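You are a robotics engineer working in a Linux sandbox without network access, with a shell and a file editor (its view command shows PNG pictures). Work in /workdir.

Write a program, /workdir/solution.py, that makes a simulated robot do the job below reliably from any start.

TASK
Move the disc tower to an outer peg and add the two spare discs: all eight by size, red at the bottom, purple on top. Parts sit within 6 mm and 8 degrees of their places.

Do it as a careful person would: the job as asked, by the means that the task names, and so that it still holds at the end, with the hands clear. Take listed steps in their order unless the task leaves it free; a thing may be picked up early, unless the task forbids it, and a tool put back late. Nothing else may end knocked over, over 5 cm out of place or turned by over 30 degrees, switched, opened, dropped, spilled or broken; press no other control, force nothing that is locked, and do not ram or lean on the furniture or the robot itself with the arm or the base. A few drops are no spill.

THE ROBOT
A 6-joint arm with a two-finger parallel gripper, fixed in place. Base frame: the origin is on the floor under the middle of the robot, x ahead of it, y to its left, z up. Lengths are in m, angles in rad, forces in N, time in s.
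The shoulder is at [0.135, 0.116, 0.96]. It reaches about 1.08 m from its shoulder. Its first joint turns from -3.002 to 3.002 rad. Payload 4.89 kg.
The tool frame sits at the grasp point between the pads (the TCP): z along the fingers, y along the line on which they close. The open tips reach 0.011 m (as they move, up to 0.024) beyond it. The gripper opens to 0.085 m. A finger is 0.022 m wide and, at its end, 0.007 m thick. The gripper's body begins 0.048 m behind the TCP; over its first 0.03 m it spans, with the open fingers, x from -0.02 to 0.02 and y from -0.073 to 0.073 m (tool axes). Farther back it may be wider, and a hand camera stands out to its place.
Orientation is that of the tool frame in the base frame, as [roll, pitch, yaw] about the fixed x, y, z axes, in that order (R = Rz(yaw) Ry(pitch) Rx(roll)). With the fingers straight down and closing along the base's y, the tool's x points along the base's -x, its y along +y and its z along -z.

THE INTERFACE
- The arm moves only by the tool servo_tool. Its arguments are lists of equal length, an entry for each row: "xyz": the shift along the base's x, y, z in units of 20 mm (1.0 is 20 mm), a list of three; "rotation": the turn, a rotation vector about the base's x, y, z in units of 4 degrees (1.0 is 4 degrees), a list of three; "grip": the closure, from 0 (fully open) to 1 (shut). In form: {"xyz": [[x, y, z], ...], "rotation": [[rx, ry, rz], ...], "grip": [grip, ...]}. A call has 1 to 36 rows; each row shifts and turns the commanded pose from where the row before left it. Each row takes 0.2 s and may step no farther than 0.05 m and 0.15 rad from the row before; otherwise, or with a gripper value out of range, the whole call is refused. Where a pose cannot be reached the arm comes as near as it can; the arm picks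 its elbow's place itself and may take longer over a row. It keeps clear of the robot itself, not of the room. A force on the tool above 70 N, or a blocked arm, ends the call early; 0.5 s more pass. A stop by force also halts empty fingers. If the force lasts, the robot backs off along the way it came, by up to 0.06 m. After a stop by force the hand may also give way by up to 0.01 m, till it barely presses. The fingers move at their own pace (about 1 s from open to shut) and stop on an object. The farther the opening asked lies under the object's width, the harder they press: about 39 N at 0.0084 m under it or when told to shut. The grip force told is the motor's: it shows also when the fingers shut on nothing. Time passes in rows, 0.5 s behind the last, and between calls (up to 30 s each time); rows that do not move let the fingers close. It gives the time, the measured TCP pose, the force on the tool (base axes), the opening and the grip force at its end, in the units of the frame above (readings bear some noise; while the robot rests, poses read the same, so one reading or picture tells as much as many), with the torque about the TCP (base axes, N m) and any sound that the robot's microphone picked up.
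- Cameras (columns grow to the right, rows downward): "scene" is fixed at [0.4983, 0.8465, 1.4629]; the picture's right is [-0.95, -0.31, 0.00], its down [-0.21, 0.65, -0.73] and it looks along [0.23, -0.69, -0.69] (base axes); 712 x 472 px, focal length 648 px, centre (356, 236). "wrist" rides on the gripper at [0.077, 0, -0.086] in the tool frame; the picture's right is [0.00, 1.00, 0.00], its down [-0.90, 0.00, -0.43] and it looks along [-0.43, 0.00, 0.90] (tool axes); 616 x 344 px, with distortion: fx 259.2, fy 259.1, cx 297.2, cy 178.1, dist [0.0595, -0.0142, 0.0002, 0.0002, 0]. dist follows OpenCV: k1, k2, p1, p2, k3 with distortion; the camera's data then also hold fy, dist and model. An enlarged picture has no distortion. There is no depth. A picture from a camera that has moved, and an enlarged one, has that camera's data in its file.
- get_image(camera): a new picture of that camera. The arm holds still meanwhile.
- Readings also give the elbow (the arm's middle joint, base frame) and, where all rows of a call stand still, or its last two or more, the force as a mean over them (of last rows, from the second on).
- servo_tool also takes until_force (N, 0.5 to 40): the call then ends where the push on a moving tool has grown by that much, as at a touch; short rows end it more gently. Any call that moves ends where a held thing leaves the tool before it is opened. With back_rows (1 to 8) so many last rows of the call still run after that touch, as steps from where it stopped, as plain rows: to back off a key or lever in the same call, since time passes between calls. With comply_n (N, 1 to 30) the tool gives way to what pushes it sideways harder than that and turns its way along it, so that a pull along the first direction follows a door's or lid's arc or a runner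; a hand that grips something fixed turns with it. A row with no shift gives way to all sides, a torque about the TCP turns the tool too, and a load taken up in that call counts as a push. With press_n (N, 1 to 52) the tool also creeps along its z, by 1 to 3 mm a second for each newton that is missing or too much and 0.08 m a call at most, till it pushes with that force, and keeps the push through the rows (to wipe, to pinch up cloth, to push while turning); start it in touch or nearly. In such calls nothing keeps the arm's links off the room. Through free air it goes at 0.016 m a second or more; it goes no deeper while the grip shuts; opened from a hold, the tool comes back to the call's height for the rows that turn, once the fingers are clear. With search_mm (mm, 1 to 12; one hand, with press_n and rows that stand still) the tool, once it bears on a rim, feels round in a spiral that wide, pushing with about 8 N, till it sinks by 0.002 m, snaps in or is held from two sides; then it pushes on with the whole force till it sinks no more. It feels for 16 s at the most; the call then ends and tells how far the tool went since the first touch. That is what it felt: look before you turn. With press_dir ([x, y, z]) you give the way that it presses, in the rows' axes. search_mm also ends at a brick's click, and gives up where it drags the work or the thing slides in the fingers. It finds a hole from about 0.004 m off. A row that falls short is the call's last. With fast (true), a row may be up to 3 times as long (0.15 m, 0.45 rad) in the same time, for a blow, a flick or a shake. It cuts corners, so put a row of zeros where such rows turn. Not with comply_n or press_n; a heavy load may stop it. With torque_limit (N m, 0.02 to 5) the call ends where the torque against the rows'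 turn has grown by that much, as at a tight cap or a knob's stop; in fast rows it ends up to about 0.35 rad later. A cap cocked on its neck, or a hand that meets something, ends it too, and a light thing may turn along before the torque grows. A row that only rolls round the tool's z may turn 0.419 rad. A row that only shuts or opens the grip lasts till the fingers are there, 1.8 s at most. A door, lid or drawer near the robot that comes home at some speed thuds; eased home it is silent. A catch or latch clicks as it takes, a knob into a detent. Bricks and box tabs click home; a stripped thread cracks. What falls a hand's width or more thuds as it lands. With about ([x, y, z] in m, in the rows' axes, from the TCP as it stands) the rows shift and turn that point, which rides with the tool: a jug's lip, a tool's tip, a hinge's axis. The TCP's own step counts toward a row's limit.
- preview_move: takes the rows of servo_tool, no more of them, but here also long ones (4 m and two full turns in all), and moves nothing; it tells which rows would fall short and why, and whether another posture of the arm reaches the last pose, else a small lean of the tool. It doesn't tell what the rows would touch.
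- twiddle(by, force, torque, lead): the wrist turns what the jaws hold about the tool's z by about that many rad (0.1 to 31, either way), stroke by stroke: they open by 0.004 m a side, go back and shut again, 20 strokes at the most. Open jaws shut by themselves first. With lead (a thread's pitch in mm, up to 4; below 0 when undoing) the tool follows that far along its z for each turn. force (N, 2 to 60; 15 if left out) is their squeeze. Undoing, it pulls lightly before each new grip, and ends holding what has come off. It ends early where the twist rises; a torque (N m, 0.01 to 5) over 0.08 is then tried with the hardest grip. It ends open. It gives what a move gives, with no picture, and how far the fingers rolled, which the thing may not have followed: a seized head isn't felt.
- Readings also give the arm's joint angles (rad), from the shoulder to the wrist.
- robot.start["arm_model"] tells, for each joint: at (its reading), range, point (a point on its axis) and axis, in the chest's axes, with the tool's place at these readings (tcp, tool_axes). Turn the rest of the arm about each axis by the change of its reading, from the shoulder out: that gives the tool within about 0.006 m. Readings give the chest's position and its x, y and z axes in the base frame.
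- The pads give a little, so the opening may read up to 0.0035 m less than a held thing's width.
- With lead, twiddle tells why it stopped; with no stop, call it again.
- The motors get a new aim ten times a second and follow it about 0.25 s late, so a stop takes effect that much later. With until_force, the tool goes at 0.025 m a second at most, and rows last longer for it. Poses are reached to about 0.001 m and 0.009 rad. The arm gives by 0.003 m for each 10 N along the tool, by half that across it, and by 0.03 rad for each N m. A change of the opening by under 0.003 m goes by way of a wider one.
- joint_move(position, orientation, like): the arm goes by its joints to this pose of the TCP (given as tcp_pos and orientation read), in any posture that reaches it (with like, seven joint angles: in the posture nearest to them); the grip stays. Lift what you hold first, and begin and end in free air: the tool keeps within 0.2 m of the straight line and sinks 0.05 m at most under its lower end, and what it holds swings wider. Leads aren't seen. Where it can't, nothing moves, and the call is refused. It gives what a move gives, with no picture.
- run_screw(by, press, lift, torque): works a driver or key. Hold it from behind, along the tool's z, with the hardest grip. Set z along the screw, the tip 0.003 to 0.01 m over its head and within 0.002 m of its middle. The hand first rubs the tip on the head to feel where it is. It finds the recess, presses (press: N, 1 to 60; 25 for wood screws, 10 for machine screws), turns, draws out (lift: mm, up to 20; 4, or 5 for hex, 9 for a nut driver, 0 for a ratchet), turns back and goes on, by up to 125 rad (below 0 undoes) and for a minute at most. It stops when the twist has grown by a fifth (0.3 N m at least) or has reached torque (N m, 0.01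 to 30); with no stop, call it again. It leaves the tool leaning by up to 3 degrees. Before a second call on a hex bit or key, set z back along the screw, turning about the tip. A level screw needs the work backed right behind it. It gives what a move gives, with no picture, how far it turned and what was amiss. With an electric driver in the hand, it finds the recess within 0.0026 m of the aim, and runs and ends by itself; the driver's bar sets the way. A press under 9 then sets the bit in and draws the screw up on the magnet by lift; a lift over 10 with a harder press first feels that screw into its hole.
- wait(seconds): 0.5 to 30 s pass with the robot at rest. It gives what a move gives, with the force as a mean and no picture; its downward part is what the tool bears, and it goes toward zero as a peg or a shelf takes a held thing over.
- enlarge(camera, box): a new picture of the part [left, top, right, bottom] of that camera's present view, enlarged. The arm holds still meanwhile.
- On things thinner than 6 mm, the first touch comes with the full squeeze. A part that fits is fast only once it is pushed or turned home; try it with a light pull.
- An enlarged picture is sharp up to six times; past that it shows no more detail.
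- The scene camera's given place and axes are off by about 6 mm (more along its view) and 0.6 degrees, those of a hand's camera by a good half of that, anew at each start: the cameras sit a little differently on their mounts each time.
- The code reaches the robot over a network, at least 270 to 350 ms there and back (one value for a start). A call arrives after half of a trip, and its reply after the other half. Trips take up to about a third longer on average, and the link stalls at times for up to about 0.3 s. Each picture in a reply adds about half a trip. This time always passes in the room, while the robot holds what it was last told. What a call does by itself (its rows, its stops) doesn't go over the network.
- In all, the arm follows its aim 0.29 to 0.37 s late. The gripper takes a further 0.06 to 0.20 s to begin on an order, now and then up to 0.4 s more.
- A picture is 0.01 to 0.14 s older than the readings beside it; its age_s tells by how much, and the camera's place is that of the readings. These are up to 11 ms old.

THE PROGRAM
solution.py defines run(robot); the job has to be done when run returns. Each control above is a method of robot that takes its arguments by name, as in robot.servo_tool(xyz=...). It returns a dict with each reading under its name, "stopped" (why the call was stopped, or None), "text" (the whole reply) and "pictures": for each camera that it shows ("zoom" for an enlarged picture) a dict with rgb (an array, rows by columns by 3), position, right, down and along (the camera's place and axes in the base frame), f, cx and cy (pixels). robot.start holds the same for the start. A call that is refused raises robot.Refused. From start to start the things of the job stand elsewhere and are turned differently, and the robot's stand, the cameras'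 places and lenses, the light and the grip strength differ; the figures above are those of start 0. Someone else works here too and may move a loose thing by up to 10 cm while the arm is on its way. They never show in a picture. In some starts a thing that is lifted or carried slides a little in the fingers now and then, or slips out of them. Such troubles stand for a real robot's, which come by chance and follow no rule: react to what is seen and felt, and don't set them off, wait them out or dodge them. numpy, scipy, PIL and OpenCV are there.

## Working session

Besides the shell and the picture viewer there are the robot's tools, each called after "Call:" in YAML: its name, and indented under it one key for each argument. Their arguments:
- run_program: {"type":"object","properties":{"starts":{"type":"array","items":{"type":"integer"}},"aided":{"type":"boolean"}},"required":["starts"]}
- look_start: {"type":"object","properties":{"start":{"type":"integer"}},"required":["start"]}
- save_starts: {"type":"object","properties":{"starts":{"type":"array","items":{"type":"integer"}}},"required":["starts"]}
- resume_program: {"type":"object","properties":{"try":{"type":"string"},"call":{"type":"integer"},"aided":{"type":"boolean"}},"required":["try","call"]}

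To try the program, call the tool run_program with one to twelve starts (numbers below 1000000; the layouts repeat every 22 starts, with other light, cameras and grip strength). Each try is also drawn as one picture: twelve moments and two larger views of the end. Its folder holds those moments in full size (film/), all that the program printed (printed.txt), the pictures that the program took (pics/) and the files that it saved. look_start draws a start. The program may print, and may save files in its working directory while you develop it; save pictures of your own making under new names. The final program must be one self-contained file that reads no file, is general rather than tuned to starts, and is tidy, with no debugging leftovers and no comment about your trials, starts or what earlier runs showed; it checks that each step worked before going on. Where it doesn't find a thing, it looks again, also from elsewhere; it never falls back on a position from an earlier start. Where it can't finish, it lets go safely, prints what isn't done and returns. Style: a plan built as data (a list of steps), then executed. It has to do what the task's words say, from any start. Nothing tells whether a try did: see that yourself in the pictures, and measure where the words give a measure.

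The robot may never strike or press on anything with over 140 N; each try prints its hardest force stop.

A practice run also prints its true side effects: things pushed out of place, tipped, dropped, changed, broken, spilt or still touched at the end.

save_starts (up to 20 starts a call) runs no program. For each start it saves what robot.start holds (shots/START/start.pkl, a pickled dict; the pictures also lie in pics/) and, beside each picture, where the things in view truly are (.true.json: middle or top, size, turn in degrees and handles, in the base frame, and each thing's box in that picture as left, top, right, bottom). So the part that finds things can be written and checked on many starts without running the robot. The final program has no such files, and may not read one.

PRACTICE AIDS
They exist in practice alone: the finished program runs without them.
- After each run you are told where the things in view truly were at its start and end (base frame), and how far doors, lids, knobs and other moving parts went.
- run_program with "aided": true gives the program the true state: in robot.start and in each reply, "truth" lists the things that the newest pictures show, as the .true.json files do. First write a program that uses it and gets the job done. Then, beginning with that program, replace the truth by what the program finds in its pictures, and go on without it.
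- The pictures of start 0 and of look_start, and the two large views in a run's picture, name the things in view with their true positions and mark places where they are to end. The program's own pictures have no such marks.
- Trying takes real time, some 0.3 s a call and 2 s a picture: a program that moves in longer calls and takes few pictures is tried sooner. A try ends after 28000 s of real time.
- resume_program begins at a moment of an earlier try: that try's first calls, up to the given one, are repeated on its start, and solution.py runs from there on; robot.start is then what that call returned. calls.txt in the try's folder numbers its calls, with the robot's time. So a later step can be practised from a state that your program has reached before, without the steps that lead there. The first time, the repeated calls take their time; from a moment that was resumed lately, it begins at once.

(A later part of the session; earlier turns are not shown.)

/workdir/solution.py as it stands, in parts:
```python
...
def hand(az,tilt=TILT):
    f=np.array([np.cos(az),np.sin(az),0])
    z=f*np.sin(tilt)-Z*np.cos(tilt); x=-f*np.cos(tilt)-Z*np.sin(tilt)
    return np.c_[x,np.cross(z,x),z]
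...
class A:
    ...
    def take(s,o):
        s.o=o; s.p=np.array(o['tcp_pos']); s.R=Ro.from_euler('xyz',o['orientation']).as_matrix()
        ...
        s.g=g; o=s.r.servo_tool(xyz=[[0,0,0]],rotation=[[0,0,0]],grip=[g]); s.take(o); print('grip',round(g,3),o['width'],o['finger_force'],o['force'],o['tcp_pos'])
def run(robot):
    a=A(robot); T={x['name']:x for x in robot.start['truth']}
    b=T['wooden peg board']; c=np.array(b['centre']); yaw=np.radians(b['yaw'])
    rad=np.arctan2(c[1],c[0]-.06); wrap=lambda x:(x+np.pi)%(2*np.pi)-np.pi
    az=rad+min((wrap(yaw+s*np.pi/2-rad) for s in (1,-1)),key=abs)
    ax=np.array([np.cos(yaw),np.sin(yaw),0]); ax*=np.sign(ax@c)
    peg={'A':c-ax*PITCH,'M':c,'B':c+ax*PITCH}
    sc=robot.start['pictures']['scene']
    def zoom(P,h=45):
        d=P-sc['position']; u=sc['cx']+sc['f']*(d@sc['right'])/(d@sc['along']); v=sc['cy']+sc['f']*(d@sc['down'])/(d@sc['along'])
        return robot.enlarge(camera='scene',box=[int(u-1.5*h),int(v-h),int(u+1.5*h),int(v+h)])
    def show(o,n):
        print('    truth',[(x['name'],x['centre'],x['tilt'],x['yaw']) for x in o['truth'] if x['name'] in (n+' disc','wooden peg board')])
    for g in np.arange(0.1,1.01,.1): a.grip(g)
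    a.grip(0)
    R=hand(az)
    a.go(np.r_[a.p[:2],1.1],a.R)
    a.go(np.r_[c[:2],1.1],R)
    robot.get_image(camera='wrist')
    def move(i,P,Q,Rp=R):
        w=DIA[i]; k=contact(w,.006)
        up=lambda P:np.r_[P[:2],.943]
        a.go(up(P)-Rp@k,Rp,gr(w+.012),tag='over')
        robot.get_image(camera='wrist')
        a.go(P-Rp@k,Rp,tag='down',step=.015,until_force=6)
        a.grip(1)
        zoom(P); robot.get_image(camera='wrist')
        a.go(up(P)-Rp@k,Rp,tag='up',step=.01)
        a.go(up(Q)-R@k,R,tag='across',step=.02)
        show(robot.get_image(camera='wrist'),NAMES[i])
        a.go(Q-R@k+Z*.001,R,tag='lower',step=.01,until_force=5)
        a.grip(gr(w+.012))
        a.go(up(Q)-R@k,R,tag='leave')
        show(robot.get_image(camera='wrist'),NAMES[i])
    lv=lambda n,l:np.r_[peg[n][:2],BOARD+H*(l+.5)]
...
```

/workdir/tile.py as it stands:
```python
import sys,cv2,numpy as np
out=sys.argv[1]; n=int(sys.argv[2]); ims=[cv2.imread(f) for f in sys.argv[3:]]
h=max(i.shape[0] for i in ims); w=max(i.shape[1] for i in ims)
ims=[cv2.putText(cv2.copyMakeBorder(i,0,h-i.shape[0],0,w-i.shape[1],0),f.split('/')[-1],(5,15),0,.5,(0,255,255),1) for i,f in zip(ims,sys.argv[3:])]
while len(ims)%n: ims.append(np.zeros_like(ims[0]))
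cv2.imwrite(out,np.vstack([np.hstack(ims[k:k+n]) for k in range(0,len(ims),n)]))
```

```bash
cd /workdir; cat runs/*_start11/printed.txt
```

```text
grip 0.1 0.0773 0.1 [0.1, 0.0, -0.5] [0.5248, 0.197, 1.1099]
grip 0.2 0.0686 0.1 [-0.4, 0.3, 0.0] [0.5248, 0.197, 1.1099]
grip 0.3 0.0595 0.1 [-0.4, 0.3, 0.0] [0.5248, 0.197, 1.1099]
grip 0.4 0.0515 0.0 [0.4, 0.0, -0.5] [0.5248, 0.197, 1.1099]
grip 0.5 0.0423 0.0 [-1.0, 0.9, -0.6] [0.5248, 0.197, 1.1099]
grip 0.6 0.0345 0.1 [-1.3, 0.0, 0.7] [0.5248, 0.197, 1.1099]
grip 0.7 0.0253 0.0 [0.1, 0.6, -0.9] [0.5248, 0.197, 1.1099]
grip 0.8 0.0171 0.0 [0.3, -0.2, -0.4] [0.5248, 0.197, 1.1099]
grip 0.9 0.0089 0.1 [0.5, 0.5, -0.8] [0.5248, 0.197, 1.1099]
grip 1.0 0.0 25.5 [0.0, 0.2, -0.1] [0.5248, 0.197, 1.1099]
grip 0 0.0853 0.0 [0.4, -0.3, 0.2] [0.5248, 0.197, 1.1099]
 t 17.7 err [0.  0.1 0.4] [0. 0. 0.] F [0.1, 0.2, -0.3] w 0.0853 0.1 None 
 t 20.7 err [-0.3  2.2 -1.1] [-0.02  0.1  -0.14] F [-0.2, 0.1, 0.4] w 0.0853 0.0 None 
over t 23.2 err [ 1.4 -2.9 -0.2] [ 0.2  -0.08  0.26] F [0.3, 0.4, 0.0] w 0.0471 0.0 None 
down t 27.4 err [-0.7  0.5  1.5] [ 0.11 -0.01 -0.25] F [0.2, 0.2, -1.0] w 0.0471 0.1 None 
grip 1 0.0343 30.1 [0.1, -0.5, 0.8] [0.6758, 0.4197, 0.896]
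up t 32.8 err [ 0.1  0.5 -0.3] [-0.37 -0.15  0.25] F [0.3, -0.7, -0.3] w 0.0343 31.1 None 
across t 34.6 err [-0.1 -0.2  1.6] [ 0.33  0.08 -0.22] F [0.1, -1.0, 0.2] w 0.0343 30.8 None 
    truth [('wooden peg board', [0.682, 0.426, 0.852], 0, -39.0), ('small green disc', [0.735, 0.383, 0.943], 0, 49.0)]
lower t 41.8 err [-0.1 -1.2  0.7] [-0.23 -0.16  0.33] F [-0.7, 0.3, 2.1] w 0.0343 31.0 None 
grip 0.448 0.0469 0.1 [-0.2, -0.8, 0.5] [0.7297, 0.375, 0.8189]
leave t 45.1 err [-0.5 -0.8 -0.2] [ 0.03  0.16 -0.29] F [-0.3, 0.7, -0.4] w 0.0469 0.0 None 
    truth [('wooden peg board', [0.682, 0.425, 0.852], 0, -39.0), ('small green disc', [0.735, 0.382, 0.8], 0, 49.0)]
over t 47.2 err [-0.4  1.1 -0.3] [ 0.02  0.06 -0.25] F [0.4, -0.1, -0.1] w 0.051 0.0 None 
down t 52.0 err [ 0.3 -1.2 -0.4] [0.16 0.06 0.34] F [0.3, 0.4, 0.6] w 0.051 0.0 None 
grip 1 0.0389 30.7 [0.2, 0.1, 0.7] [0.677, 0.4184, 0.8785]
up t 58.2 err [ 1.1  0.3 -1. ] [-0.15 -0.33 -0.15] F [0.3, 0.1, 0.3] w 0.0389 30.5 None 
across t 60.0 err [-1.6  0.8  1.4] [ 0.11 -0.01  0.26] F [0.0, -0.8, -0.5] w 0.0389 30.9 None 
    truth [('wooden peg board', [0.682, 0.426, 0.852], 0, -39.0), ('pink disc', [0.733, 0.384, 0.945], 0, 32.0)]
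lower t 66.7 err [-0.  -2.1 -0.7] [ 0.12  0.09 -0.23] F [-0.8, 0.3, -0.1] w 0.0382 29.4 None 
grip 0.394 0.0511 0.1 [0.0, -0.5, 0.4] [0.7301, 0.3744, 0.8336]
leave t 70.4 err [-1.2  0.7  0.5] [-0.26  0.18  0.06] F [-0.1, 0.4, -0.5] w 0.0511 0.1 None 
    truth [('wooden peg board', [0.682, 0.425, 0.852], 0, -39.0), ('pink disc', [0.736, 0.381, 0.815], 0, 34.0)]
over t 72.5 err [ 0.2  1.5 -1.8] [ 0.22 -0.15  0.04] F [-0.1, 0.1, 0.5] w 0.0563 0.1 None 
down t 77.8 err [ 2.6 -0.9  0.7] [-0.16  0.11  0.07] F [-0.2, 0.3, 0.0] w 0.0563 0.1 None 
grip 1 0.0425 30.6 [0.0, -1.1, 0.2] [0.6795, 0.4189, 0.8643]
up t 84.2 err [-0.3 -0.7 -0.1] [ 0.11 -0.01  0.03] F [-1.1, -0.4, 0.0] w 0.0425 30.5 None 
across t 86.0 err [0.8 0.2 0. ] [ 0.08 -0.41 -0.24] F [0.1, 0.1, -0.4] w 0.0425 29.8 None 
    truth [('wooden peg board', [0.682, 0.425, 0.852], 0, -39.0), ('yellow disc', [0.735, 0.382, 0.942], 1, 8.0)]
lower t 91.9 err [-1.2 -0.  -0. ] [-0.11  0.17  0.26] F [0.9, 0.0, 1.5] w 0.0425 30.1 None 
grip 0.34 0.0567 0.2 [0.0, -0.3, -0.2] [0.729, 0.3769, 0.8472]
leave t 95.5 err [1.3 0.9 0. ] [-0.02  0.1  -0.37] F [-0.1, 0.2, -0.2] w 0.0567 0.0 None 
    truth [('wooden peg board', [0.682, 0.425, 0.852], 0, -39.0), ('yellow disc', [0.733, 0.382, 0.831], 0, 8.0)]
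over t 98.2 err [-0.2 -1.1  0. ] [0.07 0.03 0.26] F [0.4, 0.1, -0.3] w 0.0617 0.1 None 
down t 104.2 err [-1.  -0.9  0.8] [0.07 0.03 0.26] F [-0.5, 0.2, 0.1] w 0.0617 0.1 None 
grip 1 0.0479 30.1 [1.0, 0.9, 2.8] [0.6762, 0.4193, 0.8485]
up t 110.9 err [-0.   2.6 -1. ] [ 0.04 -0.01 -0.07] F [-0.1, -0.5, -1.2] w 0.0479 30.1 None 
across t 112.6 err [ 1.8 -0.2 -0.1] [-0.02  0.1  -0.02] F [-0.5, 0.2, -0.7] w 0.0479 30.0 None 
    truth [('wooden peg board', [0.681, 0.427, 0.852], 0, -39.0), ('large green disc', [0.737, 0.383, 0.942], 1, 0.0)]
lower t 118.0 err [-1.5 -0.4  0.4] [-0.02  0.1  -0.02] F [0.0, -0.7, 0.4] w 0.0479 30.3 None 
grip 0.285 0.0608 0.1 [0.1, 0.2, -1.1] [0.7291, 0.3769, 0.8641]
leave t 121.4 err [ 0.3 -0.4 -1.4] [-0.02  0.1  -0.02] F [-0.2, -0.2, 0.2] w 0.0608 0.0 None 
    truth [('wooden peg board', [0.682, 0.427, 0.852], 0, -39.0), ('large green disc', [0.734, 0.383, 0.846], 0, 1.0)]
over t 123.7 err [-0.1  0.6  0. ] [-0.07  0.04  0.01] F [1.6, -0.1, -0.3] w 0.0656 0.1 None 
down t 129.6 err [ 0.3  0.1 29.2] [-0.02 -0.17  0.05] F [-0.4, -0.2, -0.5] w 0.0656 0.0 stopped in row 8: the force on the tool changed by as much as was asked; the commanded pose now lies on the row's line, as far along as the tool got 
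grip 1 0.0109 31.2 [-0.4, 0.3, 0.0] [0.6786, 0.4207, 0.8606]
up t 135.8 err [-1.9 -0.4  0.5] [ 0.03 -0.11  0.02] F [0.8, -0.2, -2.2] w 0.0109 30.7 None 
across t 137.5 err [-0.2  1.6  1. ] [ 0.06 -0.07  0.07] F [0.3, 0.3, -2.7] w 0.0109 30.5 None 
    truth [('wooden peg board', [0.735, 0.385, 0.951], 0, -39.0), ('orange disc', [0.735, 0.386, 0.914], 0, -20.0)]
lower t 142.3 err [-1.2 -3.1 -1.5] [ 0.06 -0.07  0.07] F [-0.2, -0.2, -1.9] w 0.0109 30.9 None 
grip 0.231 0.0661 0.1 [-0.3, 0.1, -0.1] [0.7293, 0.3751, 0.8766]
leave t 145.8 err [2.5 0.5 3. ] [-0.05  0.06  0.1 ] F [-0.5, 1.4, 0.0] w 0.0661 0.1 None 
    truth [('wooden peg board', [0.734, 0.381, 0.852], 0, -39.0), ('orange disc', [0.734, 0.382, 0.815], 0, -20.0)]
over t 148.1 err [-1.   1.5 -0.7] [-0.06 -0.04  0.02] F [-0.9, 0.9, 0.5] w 0.0699 0.1 None 
down t 155.0 err [ 0.9 -0.5 17.6] [-0.11 -0.1   0.05] F [-0.3, 0.1, 2.1] w 0.0699 0.5 stopped in row 10: the force on the tool changed by as much as was asked; the commanded pose now lies on the row's line, as far along as the tool got 
grip 1 0.0104 30.8 [-0.5, 0.1, -0.3] [0.6791, 0.4206, 0.8329]
up t 161.8 err [-0.8 -0.4  1.4] [ 0.09 -0.04 -0.06] F [-0.2, -0.3, -2.6] w 0.0104 31.1 None 
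across t 163.6 err [1.1 0.5 0. ] [ 0.09 -0.04 -0.06] F [-0.1, 0.0, -2.6] w 0.0104 31.1 None 
    truth [('wooden peg board', [0.787, 0.338, 0.978], 0, -39.0), ('blue disc', [0.788, 0.338, 0.925], 0, -37.0)]
lower t 167.7 err [-0.7  0.8  0.3] [ 0.09 -0.04 -0.06] F [0.0, 0.1, -1.7] w 0.0104 30.8 None 
grip 0.176 0.0709 0.1 [0.6, -0.3, -0.1] [0.7311, 0.379, 0.8936]
leave t 171.3 err [-0.5  1.3 -0.6] [-0.03  0.   -0.05] F [0.1, 0.4, 0.2] w 0.0709 0.1 None 
    truth [('wooden peg board', [0.788, 0.354, 0.859], 12, -32.0), ('blue disc', [0.784, 0.344, 0.808], 12, -29.0)]
over t 174.7 err [-3.1 -2.7 -0.7] [ 0.03 -0.11  0.04] F [-0.3, 0.6, -0.6] w 0.0748 0.0 None 
down t 182.5 err [ 3.4 -1.8 -1.3] [ 0.08 -0.04  0.13] F [0.4, 0.4, -0.5] w 0.0748 0.2 None 
grip 1 0.0628 30.4 [0.5, 0.8, -0.1] [0.5528, 0.5558, 0.8017]
up t 190.0 err [-0.8  2.2  1.1] [ 0.08 -0.05  0.12] F [0.7, -0.8, -0.5] w 0.0628 30.4 None 
across t 192.4 err [ 0.7 -1.8  0.2] [ 0.15 -0.15 -0.11] F [0.2, 0.6, 0.6] w 0.0628 31.0 None 
    truth [('wooden peg board', [0.788, 0.354, 0.859], 12, -32.0), ('red disc', [0.629, 0.467, 0.945], 0, 142.0)]
lower t 199.6 err [ 0.9  0.4 -0.3] [ 0.12 -0.18  0.31] F [0.2, -0.6, 0.0] w 0.0628 30.7 None 
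grip 0.122 0.0751 0.0 [0.0, 0.9, 0.3] [0.6262, 0.4654, 0.8151]
leave t 203.2 err [-0.2  2.5  0.5] [-0.02  0.47 -0.26] F [-0.7, 0.3, 0.3] w 0.0751 0.2 None 
    truth [('wooden peg board', [0.788, 0.354, 0.859], 12, -32.0), ('red disc', [0.629, 0.467, 0.788], 0, 144.0)]
over t 205.7 err [-0.4 -1.   2.7] [-0.19  0.07 -0.04] F [0.3, 0.6, 0.6] w 0.0707 0.1 None 
down t 210.0 err [ 1.8  0.1 -4. ] [ 0.03 -0.11  0.25] F [-0.1, -0.5, 0.5] w 0.0707 0.1 None 
grip 1 0.011 31.3 [0.3, 1.2, 1.4] [0.7333, 0.3783, 0.8881]
up t 215.9 err [-2.8 -0.3 -0.2] [ 0.42  0.37 -0.28] F [1.2, -0.2, -3.4] w 0.011 30.7 None 
across t 218.2 err [ 1.2 -0.   0. ] [-0.16  0.48  0.06] F [0.4, 0.3, -2.3] w 0.011 30.9 None 
    truth [('wooden peg board', [0.689, 0.434, 0.927], 12, -32.0), ('blue disc', [0.683, 0.426, 0.876], 12, -28.0)]
lower t 222.4 err [-0.4 -0.8 70.8] [ 0.09 -0.04  0.11] F [-0.7, -0.9, -0.2] w 0.011 31.0 stopped in row 7: the force on the tool changed by as much as was asked; the commanded pose now lies on the row's line, as far along as the tool got 
grip 0.176 0.0701 0.1 [0.4, -0.6, -0.2] [0.6244, 0.463, 0.9025]
leave t 225.9 err [ 1.5 -1.   0.2] [-0.29 -0.05  0.09] F [-0.2, 0.0, 0.1] w 0.0701 0.2 None 
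    truth [('wooden peg board', [0.683, 0.431, 0.863], 7, -36.0), ('blue disc', [0.68, 0.435, 0.811], 7, -33.0)]
over t 228.4 err [-0.   1.6  1.2] [ 0.39  0.34 -0.26] F [0.4, -0.7, 0.1] w 0.0653 0.1 None 
down t 233.2 err [-0.6 -1.1 -2.6] [-0.19  0.07  0.25] F [0.9, -0.3, -0.4] w 0.0653 0.1 None 
grip 1 0.0 24.4 [-1.2, -0.5, 0.7] [0.7304, 0.3769, 0.8758]
up t 238.9 err [1.2 0.7 0.6] [0.03 0.16 0.17] F [-0.1, 0.0, -0.1] w 0.0 24.3 None 
across t 241.4 err [-2.7  2.1 -0.2] [ 0.02  0.06 -0.42] F [-0.2, -0.5, -0.3] w 0.0 23.7 None 
    truth [('wooden peg board', [0.695, 0.435, 0.863], 6, -31.0), ('orange disc', [0.693, 0.437, 0.826], 6, -12.0)]
lower t 243.8 err [-1.5  1.8 98.1] [ 0.07  0.13 -0.34] F [-0.6, -0.6, -0.5] w 0.0 24.2 stopped in row 3: the force on the tool changed by as much as was asked; the commanded pose now lies on the row's line, as far along as the tool got 
grip 0.231 0.066 0.0 [0.2, -0.4, 0.7] [0.623, 0.4658, 0.9457]
leave t 246.9 err [ 1.1 -0.9 -0.3] [-0.19 -0.29  0.14] F [-0.3, -0.8, 0.3] w 0.066 0.0 None 
    truth [('wooden peg board', [0.72, 0.417, 0.861], 5, -29.0), ('orange disc', [0.718, 0.418, 0.824], 5, -10.0)]
over t 249.4 err [-0.7 -0.6  0.4] [-0.02  0.2   0.29] F [0.4, 0.8, 1.3] w 0.0606 0.0 None 
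down t 254.8 err [ 1.3 -0.6  0.8] [ 0.38 -0.13 -0.34] F [-0.7, -0.4, 1.1] w 0.0606 1.0 None 
grip 1 0.0002 24.3 [0.4, -0.4, 0.4] [0.7324, 0.3771, 0.8629]
up t 261.0 err [-0.4 -0.3 -1. ] [ 0.03 -0.11  0.02] F [0.4, 0.2, -1.5] w 0.0002 24.5 None 
across t 263.4 err [0.2 0.6 1.2] [ 0.03 -0.11  0.02] F [0.7, -0.4, -0.5] w 0.0002 24.7 None 
    truth [('wooden peg board', [0.723, 0.422, 0.861], 5, -28.0), ('large green disc', [0.784, 0.391, 0.848], 5, -7.0)]
lower t 268.8 err [ 0.9 -0.9 -0.7] [-0.15  0.57  0.03] F [0.2, 0.1, 0.9] w 0.0002 24.5 None 
grip 0.285 0.0601 0.2 [-0.5, 0.2, -0.4] [0.6249, 0.4626, 0.863]
leave t 272.8 err [-1.4 -1.  -0.4] [-0.06 -0.04  0.08] F [-0.6, 0.6, -1.2] w 0.0604 0.1 None 
    truth [('wooden peg board', [0.732, 0.415, 0.86], 5, -27.0), ('large green disc', [0.794, 0.385, 0.848], 5, -6.0)]
over t 275.4 err [-0.6 -1.6  0.1] [-0.    0.03  0.22] F [-0.7, 0.0, -1.2] w 0.0569 0.0 None 
down t 281.6 err [1.5 1.4 2.4] [ 0.03 -0.11 -0.5 ] F [0.5, 0.4, 0.5] w 0.0569 0.7 stopped in row 8: the force on the tool changed by as much as was asked; the commanded pose now lies on the row's line, as far along as the tool got 
grip 1 0.0001 24.9 [-0.3, -0.5, 0.0] [0.7312, 0.3781, 0.8489]
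up t 288.5 err [-0.   1.   1.6] [ 0.11 -0.01  0.15] F [-0.3, -0.7, -0.3] w 0.0001 24.9 None 
across t 290.9 err [-0.3  0.7 -1.1] [ 0.2  -0.08  0.15] F [0.7, -0.1, 0.6] w 0.0001 24.7 None 
    truth [('wooden peg board', [0.739, 0.417, 0.86], 5, -27.0), ('yellow disc', [0.799, 0.387, 0.833], 5, 4.0)]
lower t 295.6 err [-0.4 -0.7  2.3] [-0.28  0.15 -0.38] F [0.5, 0.7, 0.0] w 0.0001 24.8 None 
grip 0.34 0.0559 0.0 [0.4, 1.2, -0.1] [0.6236, 0.4623, 0.881]
leave t 299.1 err [ 0.6 -1.   1.3] [-0.01  0.3   0.14] F [0.9, -0.5, 0.2] w 0.0559 0.0 None 
    truth [('wooden peg board', [0.739, 0.417, 0.86], 5, -27.0), ('yellow disc', [0.799, 0.387, 0.833], 5, 4.0)]
over t 301.7 err [-0.7  1.9 -1.2] [-0.32 -0.09  0.28] F [0.9, 0.1, -0.8] w 0.052 0.1 None 
down t 308.1 err [ 1.2 -0.2 10.3] [ 0.12 -0.18 -0.27] F [-0.4, -0.2, 0.0] w 0.052 0.0 stopped in row 9: the force on the tool changed by as much as was asked; the commanded pose now lies on the row's line, as far along as the tool got 
grip 1 0.0 23.3 [-0.3, -0.4, 0.3] [0.7317, 0.3759, 0.8434]
up t 314.6 err [-1.4  0.3  1.6] [-0.03  0.27  0.1 ] F [-0.1, -0.4, 0.9] w 0.0 23.2 None 
across t 317.0 err [ 0.1 -0.4 -2.9] [0.37 0.04 0.07] F [0.4, 0.0, 0.1] w 0.0 24.1 None 
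    truth [('wooden peg board', [0.744, 0.418, 0.86], 5, -27.0), ('pink disc', [0.801, 0.386, 0.817], 5, 35.0)]
lower t 321.1 err [ 0.9 -0.7  2.7] [-0.23 -0.16  0.1 ] F [-0.1, -0.8, 0.7] w 0.0 23.7 None 
grip 0.394 0.0522 0.0 [0.0, 0.1, 0.6] [0.6243, 0.462, 0.898]
leave t 324.6 err [-1.   2.4 -0.9] [0.04 0.26 0.2 ] F [0.0, 0.2, 0.0] w 0.0522 0.1 None 
    truth [('wooden peg board', [0.744, 0.418, 0.86], 5, -27.0), ('pink disc', [0.801, 0.386, 0.817], 5, 35.0)]
over t 327.1 err [ 3.8 -2.1 -0.7] [-0.27 -0.12 -0.18] F [-0.2, -0.2, -0.2] w 0.0471 0.1 None 
down t 334.3 err [-2.1 -1.6  5.4] [ 0.59 -0.24  0.21] F [1.5, 1.5, 5.0] w 0.0471 0.4 None 
grip 1 0.0004 20.9 [0.0, 0.2, 0.4] [0.7276, 0.3742, 0.822]
up t 340.9 err [-1.3  2.1 -2.8] [ 0.12 -0.18  0.13] F [0.5, -0.3, 0.0] w 0.0004 21.3 None 
across t 343.3 err [ 0.6 -0.1 -1.1] [0.04 0.26 0.02] F [0.5, 0.0, 0.3] w 0.0004 20.7 None 
    truth [('wooden peg board', [0.751, 0.418, 0.852], 0, -28.0), ('small green disc', [0.813, 0.386, 0.8], 0, 56.0)]
lower t 346.8 err [1. 0. 2.] [0.04 0.26 0.02] F [-0.1, 0.6, 0.0] w 0.0004 20.3 None 
grip 0.448 0.0471 0.1 [0.1, -0.2, 0.3] [0.6243, 0.4625, 0.913]
leave t 350.0 err [-0.  -1.4 -0.1] [-0.21 -0.13 -0.43] F [-0.4, -1.2, -0.1] w 0.0471 0.1 None 
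    truth [('wooden peg board', [0.751, 0.418, 0.852], 0, -28.0), ('small green disc', [0.813, 0.386, 0.8], 0, 56.0)]
over t 353.7 err [-0.   1.2 -2.4] [-0.   -0.04  0.43] F [-0.3, -0.3, 0.7] w 0.0423 0.1 None 
down t 361.4 err [-1.2  0.   0.1] [-0.05  0.07  0.02] F [0.4, -0.3, 0.7] w 0.0423 0.1 None 
grip 1 0.0296 31.1 [-0.7, 0.0, 0.4] [0.8143, 0.262, 0.8065]
up t 368.3 err [ 2.1 -0.2  1.9] [-0.04  0.07  0.08] F [-0.2, -0.4, 1.0] w 0.0296 30.9 None 
across t 372.1 err [-2.8 -2.  -1.3] [ 0.16  0.05 -0.11] F [-0.6, -0.4, -0.4] w 0.0296 31.6 None 
    truth [('wooden peg board', [0.751, 0.418, 0.852], 0, -28.0), ('purple disc', [0.627, 0.468, 0.942], 4, 171.0)]
lower t 375.1 err [ 0.3  2.4 -0.2] [ 0.16  0.05 -0.11] F [-0.4, -0.8, 0.1] w 0.0296 31.6 None 
grip 0.503 0.0424 0.1 [-0.1, -0.5, -0.1] [0.6243, 0.464, 0.9265]
leave t 378.3 err [0.5 0.7 0.9] [-0.15 -0.33 -0.15] F [0.4, -0.6, -0.3] w 0.0424 0.0 None 
    truth [('wooden peg board', [0.751, 0.418, 0.852], 0, -28.0), ('purple disc', [0.63, 0.464, 0.803], 0, 165.0)]
 t 380.6 err [-1.1  0.  -0.7] [-0.02  0.07 -0.02] F [-0.4, -0.3, -0.1] w 0.0424 0.1 None 
```

```bash
cd /workdir; r=runs/005_start11; sed -n 55,100p $r/calls.txt | tr '\n' ';'; ls $r/pics | grep png | tr '\n' ' '
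```

```text
55 98.6 s get_image;56 104.2 s servo_tool;57 106.4 s servo_tool;58 106.8 s enlarge;59 107.3 s get_image;60 110.9 s servo_tool;61 112.6 s servo_tool;62 113.0 s get_image;63 118.0 s servo_tool;64 119.6 s servo_tool;65 121.4 s servo_tool;66 121.8 s get_image;67 123.7 s servo_tool;68 124.0 s get_image;69 129.6 s servo_tool;70 131.7 s servo_tool;71 132.1 s enlarge;72 132.6 s get_image;73 135.8 s servo_tool;74 137.5 s servo_tool;75 137.9 s get_image;76 142.3 s servo_tool;77 144.3 s servo_tool;78 145.8 s servo_tool;79 146.3 s get_image;80 148.1 s servo_tool;81 148.4 s get_image;82 155.0 s servo_tool;83 157.1 s servo_tool;84 157.5 s enlarge;85 158.0 s get_image;86 161.8 s servo_tool;87 163.6 s servo_tool;88 163.9 s get_image;89 167.7 s servo_tool;90 169.7 s servo_tool;91 171.3 s servo_tool;92 171.7 s get_image;93 174.7 s servo_tool;94 175.2 s get_image;95 182.5 s servo_tool;96 184.7 s servo_tool;97 185.1 s enlarge;98 185.6 s get_image;99 190.0 s servo_tool;100 192.4 s servo_tool;000_scene.png 000_wrist.png 017_wrist.png 020_wrist.png 024_zoom.png 025_wrist.png 029_wrist.png 034_wrist.png 037_wrist.png 041_zoom.png 042_wrist.png 046_wrist.png 051_wrist.png 054_wrist.png 058_zoom.png 059_wrist.png 063_wrist.png 068_wrist.png 071_wrist.png 075_zoom.png 076_wrist.png 080_wrist.png 085_wrist.png 087_wrist.png 091_zoom.png 092_wrist.png 096_wrist.png 101_wrist.png 103_wrist.png 107_zoom.png 108_wrist.png 112_wrist.png 116_wrist.png 119_wrist.png 123_zoom.png 124_wrist.png 127_wrist.png 132_wrist.png 134_wrist.png 138_zoom.png 139_wrist.png 142_wrist.png 147_wrist.png 149_wrist.png 152_zoom.png 153_wrist.png 157_wrist.png 161_wrist.png 163_wrist.png 167_zoom.png 168_wrist.png 171_wrist.png 176_wrist.png 178_wrist.png 182_zoom.png 183_wrist.png 186_wrist.png 190_wrist.png 193_wrist.png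 196_zoom.png 197_wrist.png 201_wrist.png 205_wrist.png 207_wrist.png 211_zoom.png 212_wrist.png 215_wrist.png 219_wrist.png 222_wrist.png 225_zoom.png 226_wrist.png 229_wrist.png 234_wrist.png 
```

```bash
cd /workdir; p=runs/005_start11/pics; python3 tile.py t.png 2 $p/{024,075,091,107}_zoom.png $p/{017,087,092,080}_wrist.png
```

```text
(no output)
```

View /workdir/t.png

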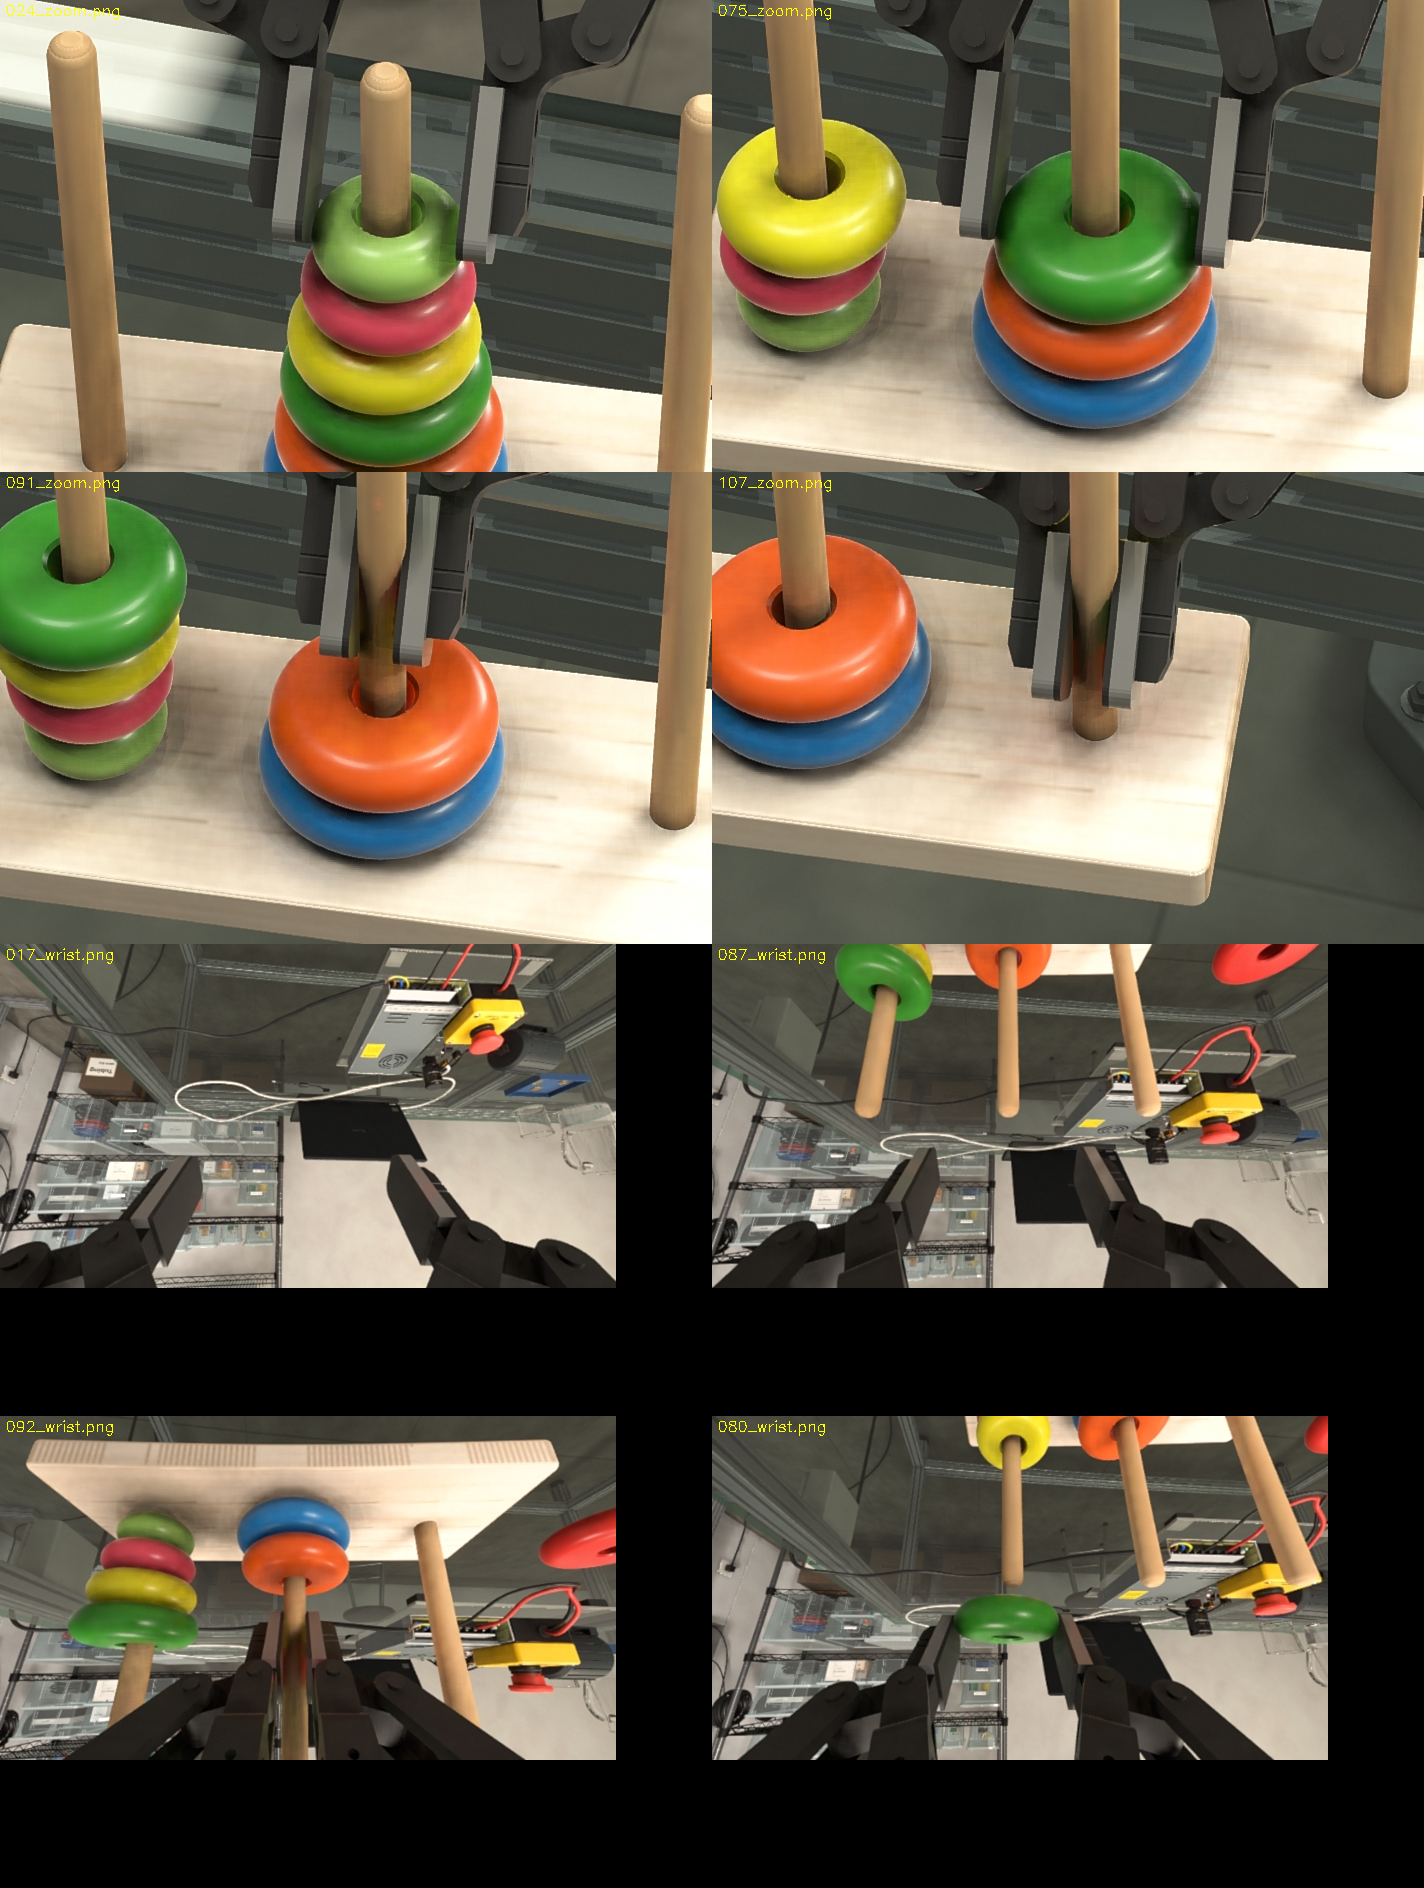

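```bash
cd /workdir; cat > rect.py <<'E'
import pickle,json,numpy as np,cv2
ims=[]
for i in range(22):
    s=pickle.load(open(f'shots/{i}/start.pkl','rb')); c=s['pictures']['scene']
    d={x['name']:x for x in json.load(open(f'shots/{i}/pics/000_scene.true.json'))['things']}
    b=d['wooden peg board']; C=np.array(b['centre']); yaw=np.radians(b['yaw'])
    res=.002; N=370
    jj,ii=np.meshgrid(np.arange(N),np.arange(N))
    X=C[0]-(ii-N/2)*res; Y=C[1]-(jj-N/2)*res
    P=np.dstack([X,Y,X*0+.78])-c['position']
    z=P@c['along']; u=c['cx']+c['f']*(P@c['right'])/z; v=c['cy']+c['f']*(P@c['down'])/z
    im=cv2.remap(c['rgb'],u.astype('f4'),v.astype('f4'),1)
    im=(255*(im/255.)**.7).astype('u1')
    px=lambda p:(int(N/2-(p[1]-C[1])/res),int(N/2-(p[0]-C[0])/res))
    a=np.array([np.cos(yaw),np.sin(yaw),0]); n=np.array([-a[1],a[0],0])
    pts=[C+a*.1*k+n*.04*l for k in(1,-1) for l in (1,-1)]
    for nm in('red disc','purple disc'):
        for t in np.arange(0,6.28,.5): pts.append(np.array(d[nm]['centre'])+d[nm]['size'][0]/2*np.array([np.cos(t),np.sin(t),0]))
    cv2.polylines(im,[cv2.convexHull(np.array([px(p) for p in pts]))],True,(0,255,255),1)
    cv2.line(im,px(C),px([.06,0]),(255,255,0),1)
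    cv2.ellipse(im,px([.06,0]),(int(.95/res),)*2,0,0,360,(255,0,255),1)
    cv2.putText(im,str(i),(10,30),0,1,(255,255,0),2)
    ims.append(im)
ims+=[ims[0]*0]*2
for g in (0,1):
    cv2.imwrite(f'm{g}.png',np.vstack([np.hstack(ims[k:k+4]) for k in range(g*12,g*12+12,4)])[...,::-1])
E
python3 rect.py
```

```text
(no output)
```

View /workdir/m0.png

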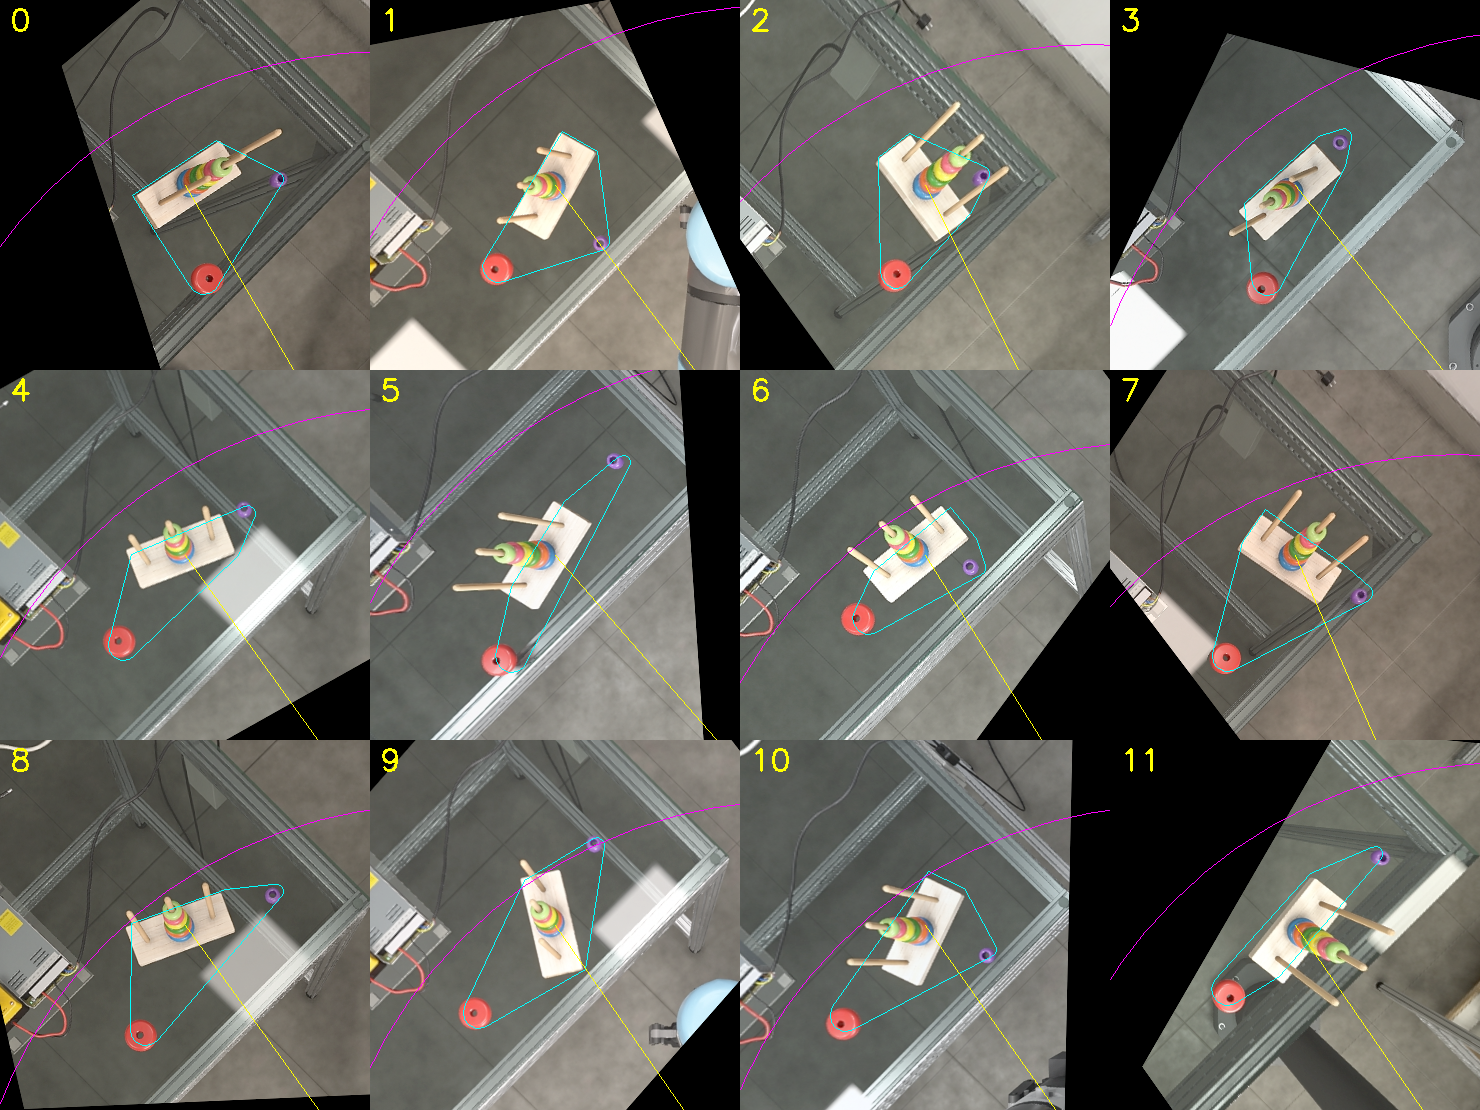

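View /workdir/m1.png

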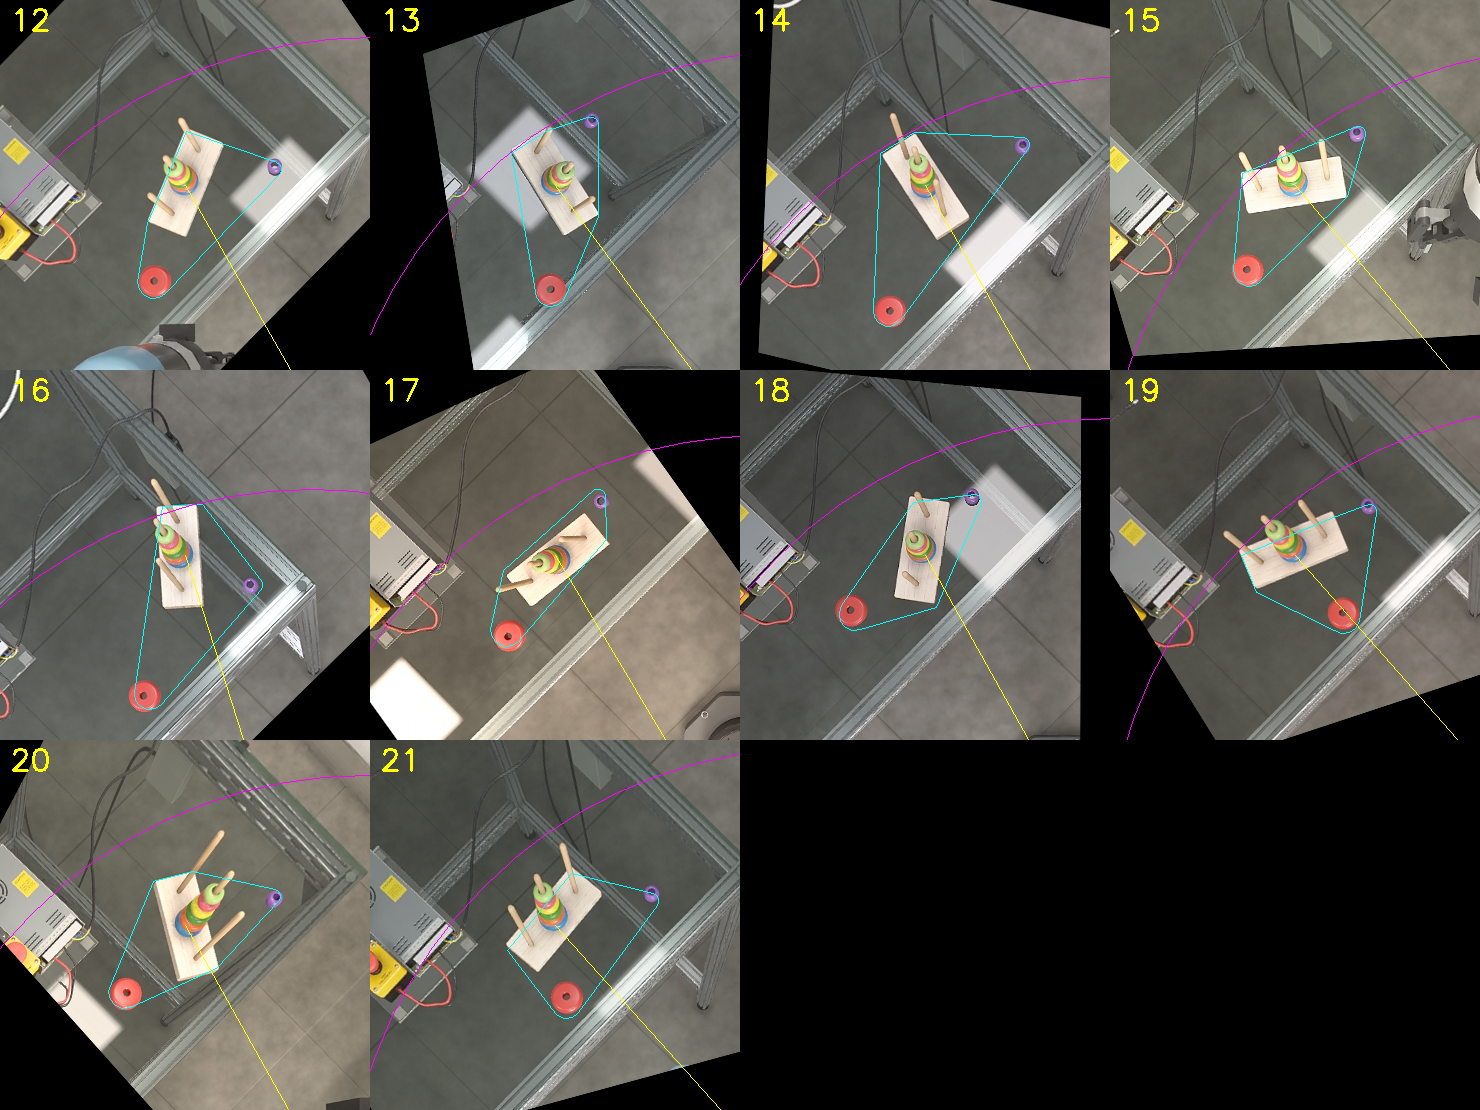

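```bash
cd /workdir; cp solution.py proto1.py; python3 - <<'E'
s=open('proto1.py').read()
s=s[:s.index('def run')]+'''
def run(robot):
    a=A(robot); R=hand(.6)
    C={'p':a.p.copy(),'R':a.R.copy()}
    def step(d,n=1,w=np.zeros(3),tag='',pad=0,**k):
        d=np.array(d,float)
        o=robot.servo_tool(xyz=[(d/n/.02).tolist()]*n+[[0,0,0]]*pad,rotation=[(np.degrees(w)/n/4).tolist()]*n+[[0,0,0]]*pad,grip=[0]*(n+pad),**k)
        C['p']+=d; C['R']=Ro.from_rotvec(w).as_matrix()@C['R']; p0=a.p; a.take(o)
        print(tag,'d',(d*1000).round(1),'moved',((a.p-p0)*1000).round(1),'meas-cmd',((a.p-C['p'])*1000).round(1),np.degrees(Ro.from_matrix(a.R@C['R'].T).as_rotvec()).round(2),o['clock'],o['force'],o['joint angles'])
    step(np.array([.66,.38,1.1])-a.p,12,Ro.from_matrix(R@a.R.T).as_rotvec())
    for i in range(2): step([0,0,0],tag='zero')
    for i in range(6): step([.0005,0,0],tag='x+')
    for i in range(6): step([-.0005,0,0],tag='x-')
    for i in range(4): step([0,.001,0],tag='y+')
    for i in range(4): step([0,-.001,0],tag='y-')
    for i in range(4): step([0,0,-.001],tag='z-')
    for i in range(4): step([0,0,-.02],2,tag='down')
    for i in range(4): step([0,0,.02],2,tag='up')
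    for i in range(4): step([0,0,-.02],2,tag='down pad',pad=4)
    for i in range(4): step([0,0,.02],2,tag='up slow',until_force=10)
    for k in range(5):
        step([0,0,-.05*(-1)**k],5,tag='big')
        goal=C['p'].copy()
        for i in range(3):
            step(goal-a.p,tag='  fix'); print('      left',((a.p-goal)*1000).round(1))
    print(a.o['text'])
'''
open('solution.py','w').write(s)
E
```

```text
(no output)
```

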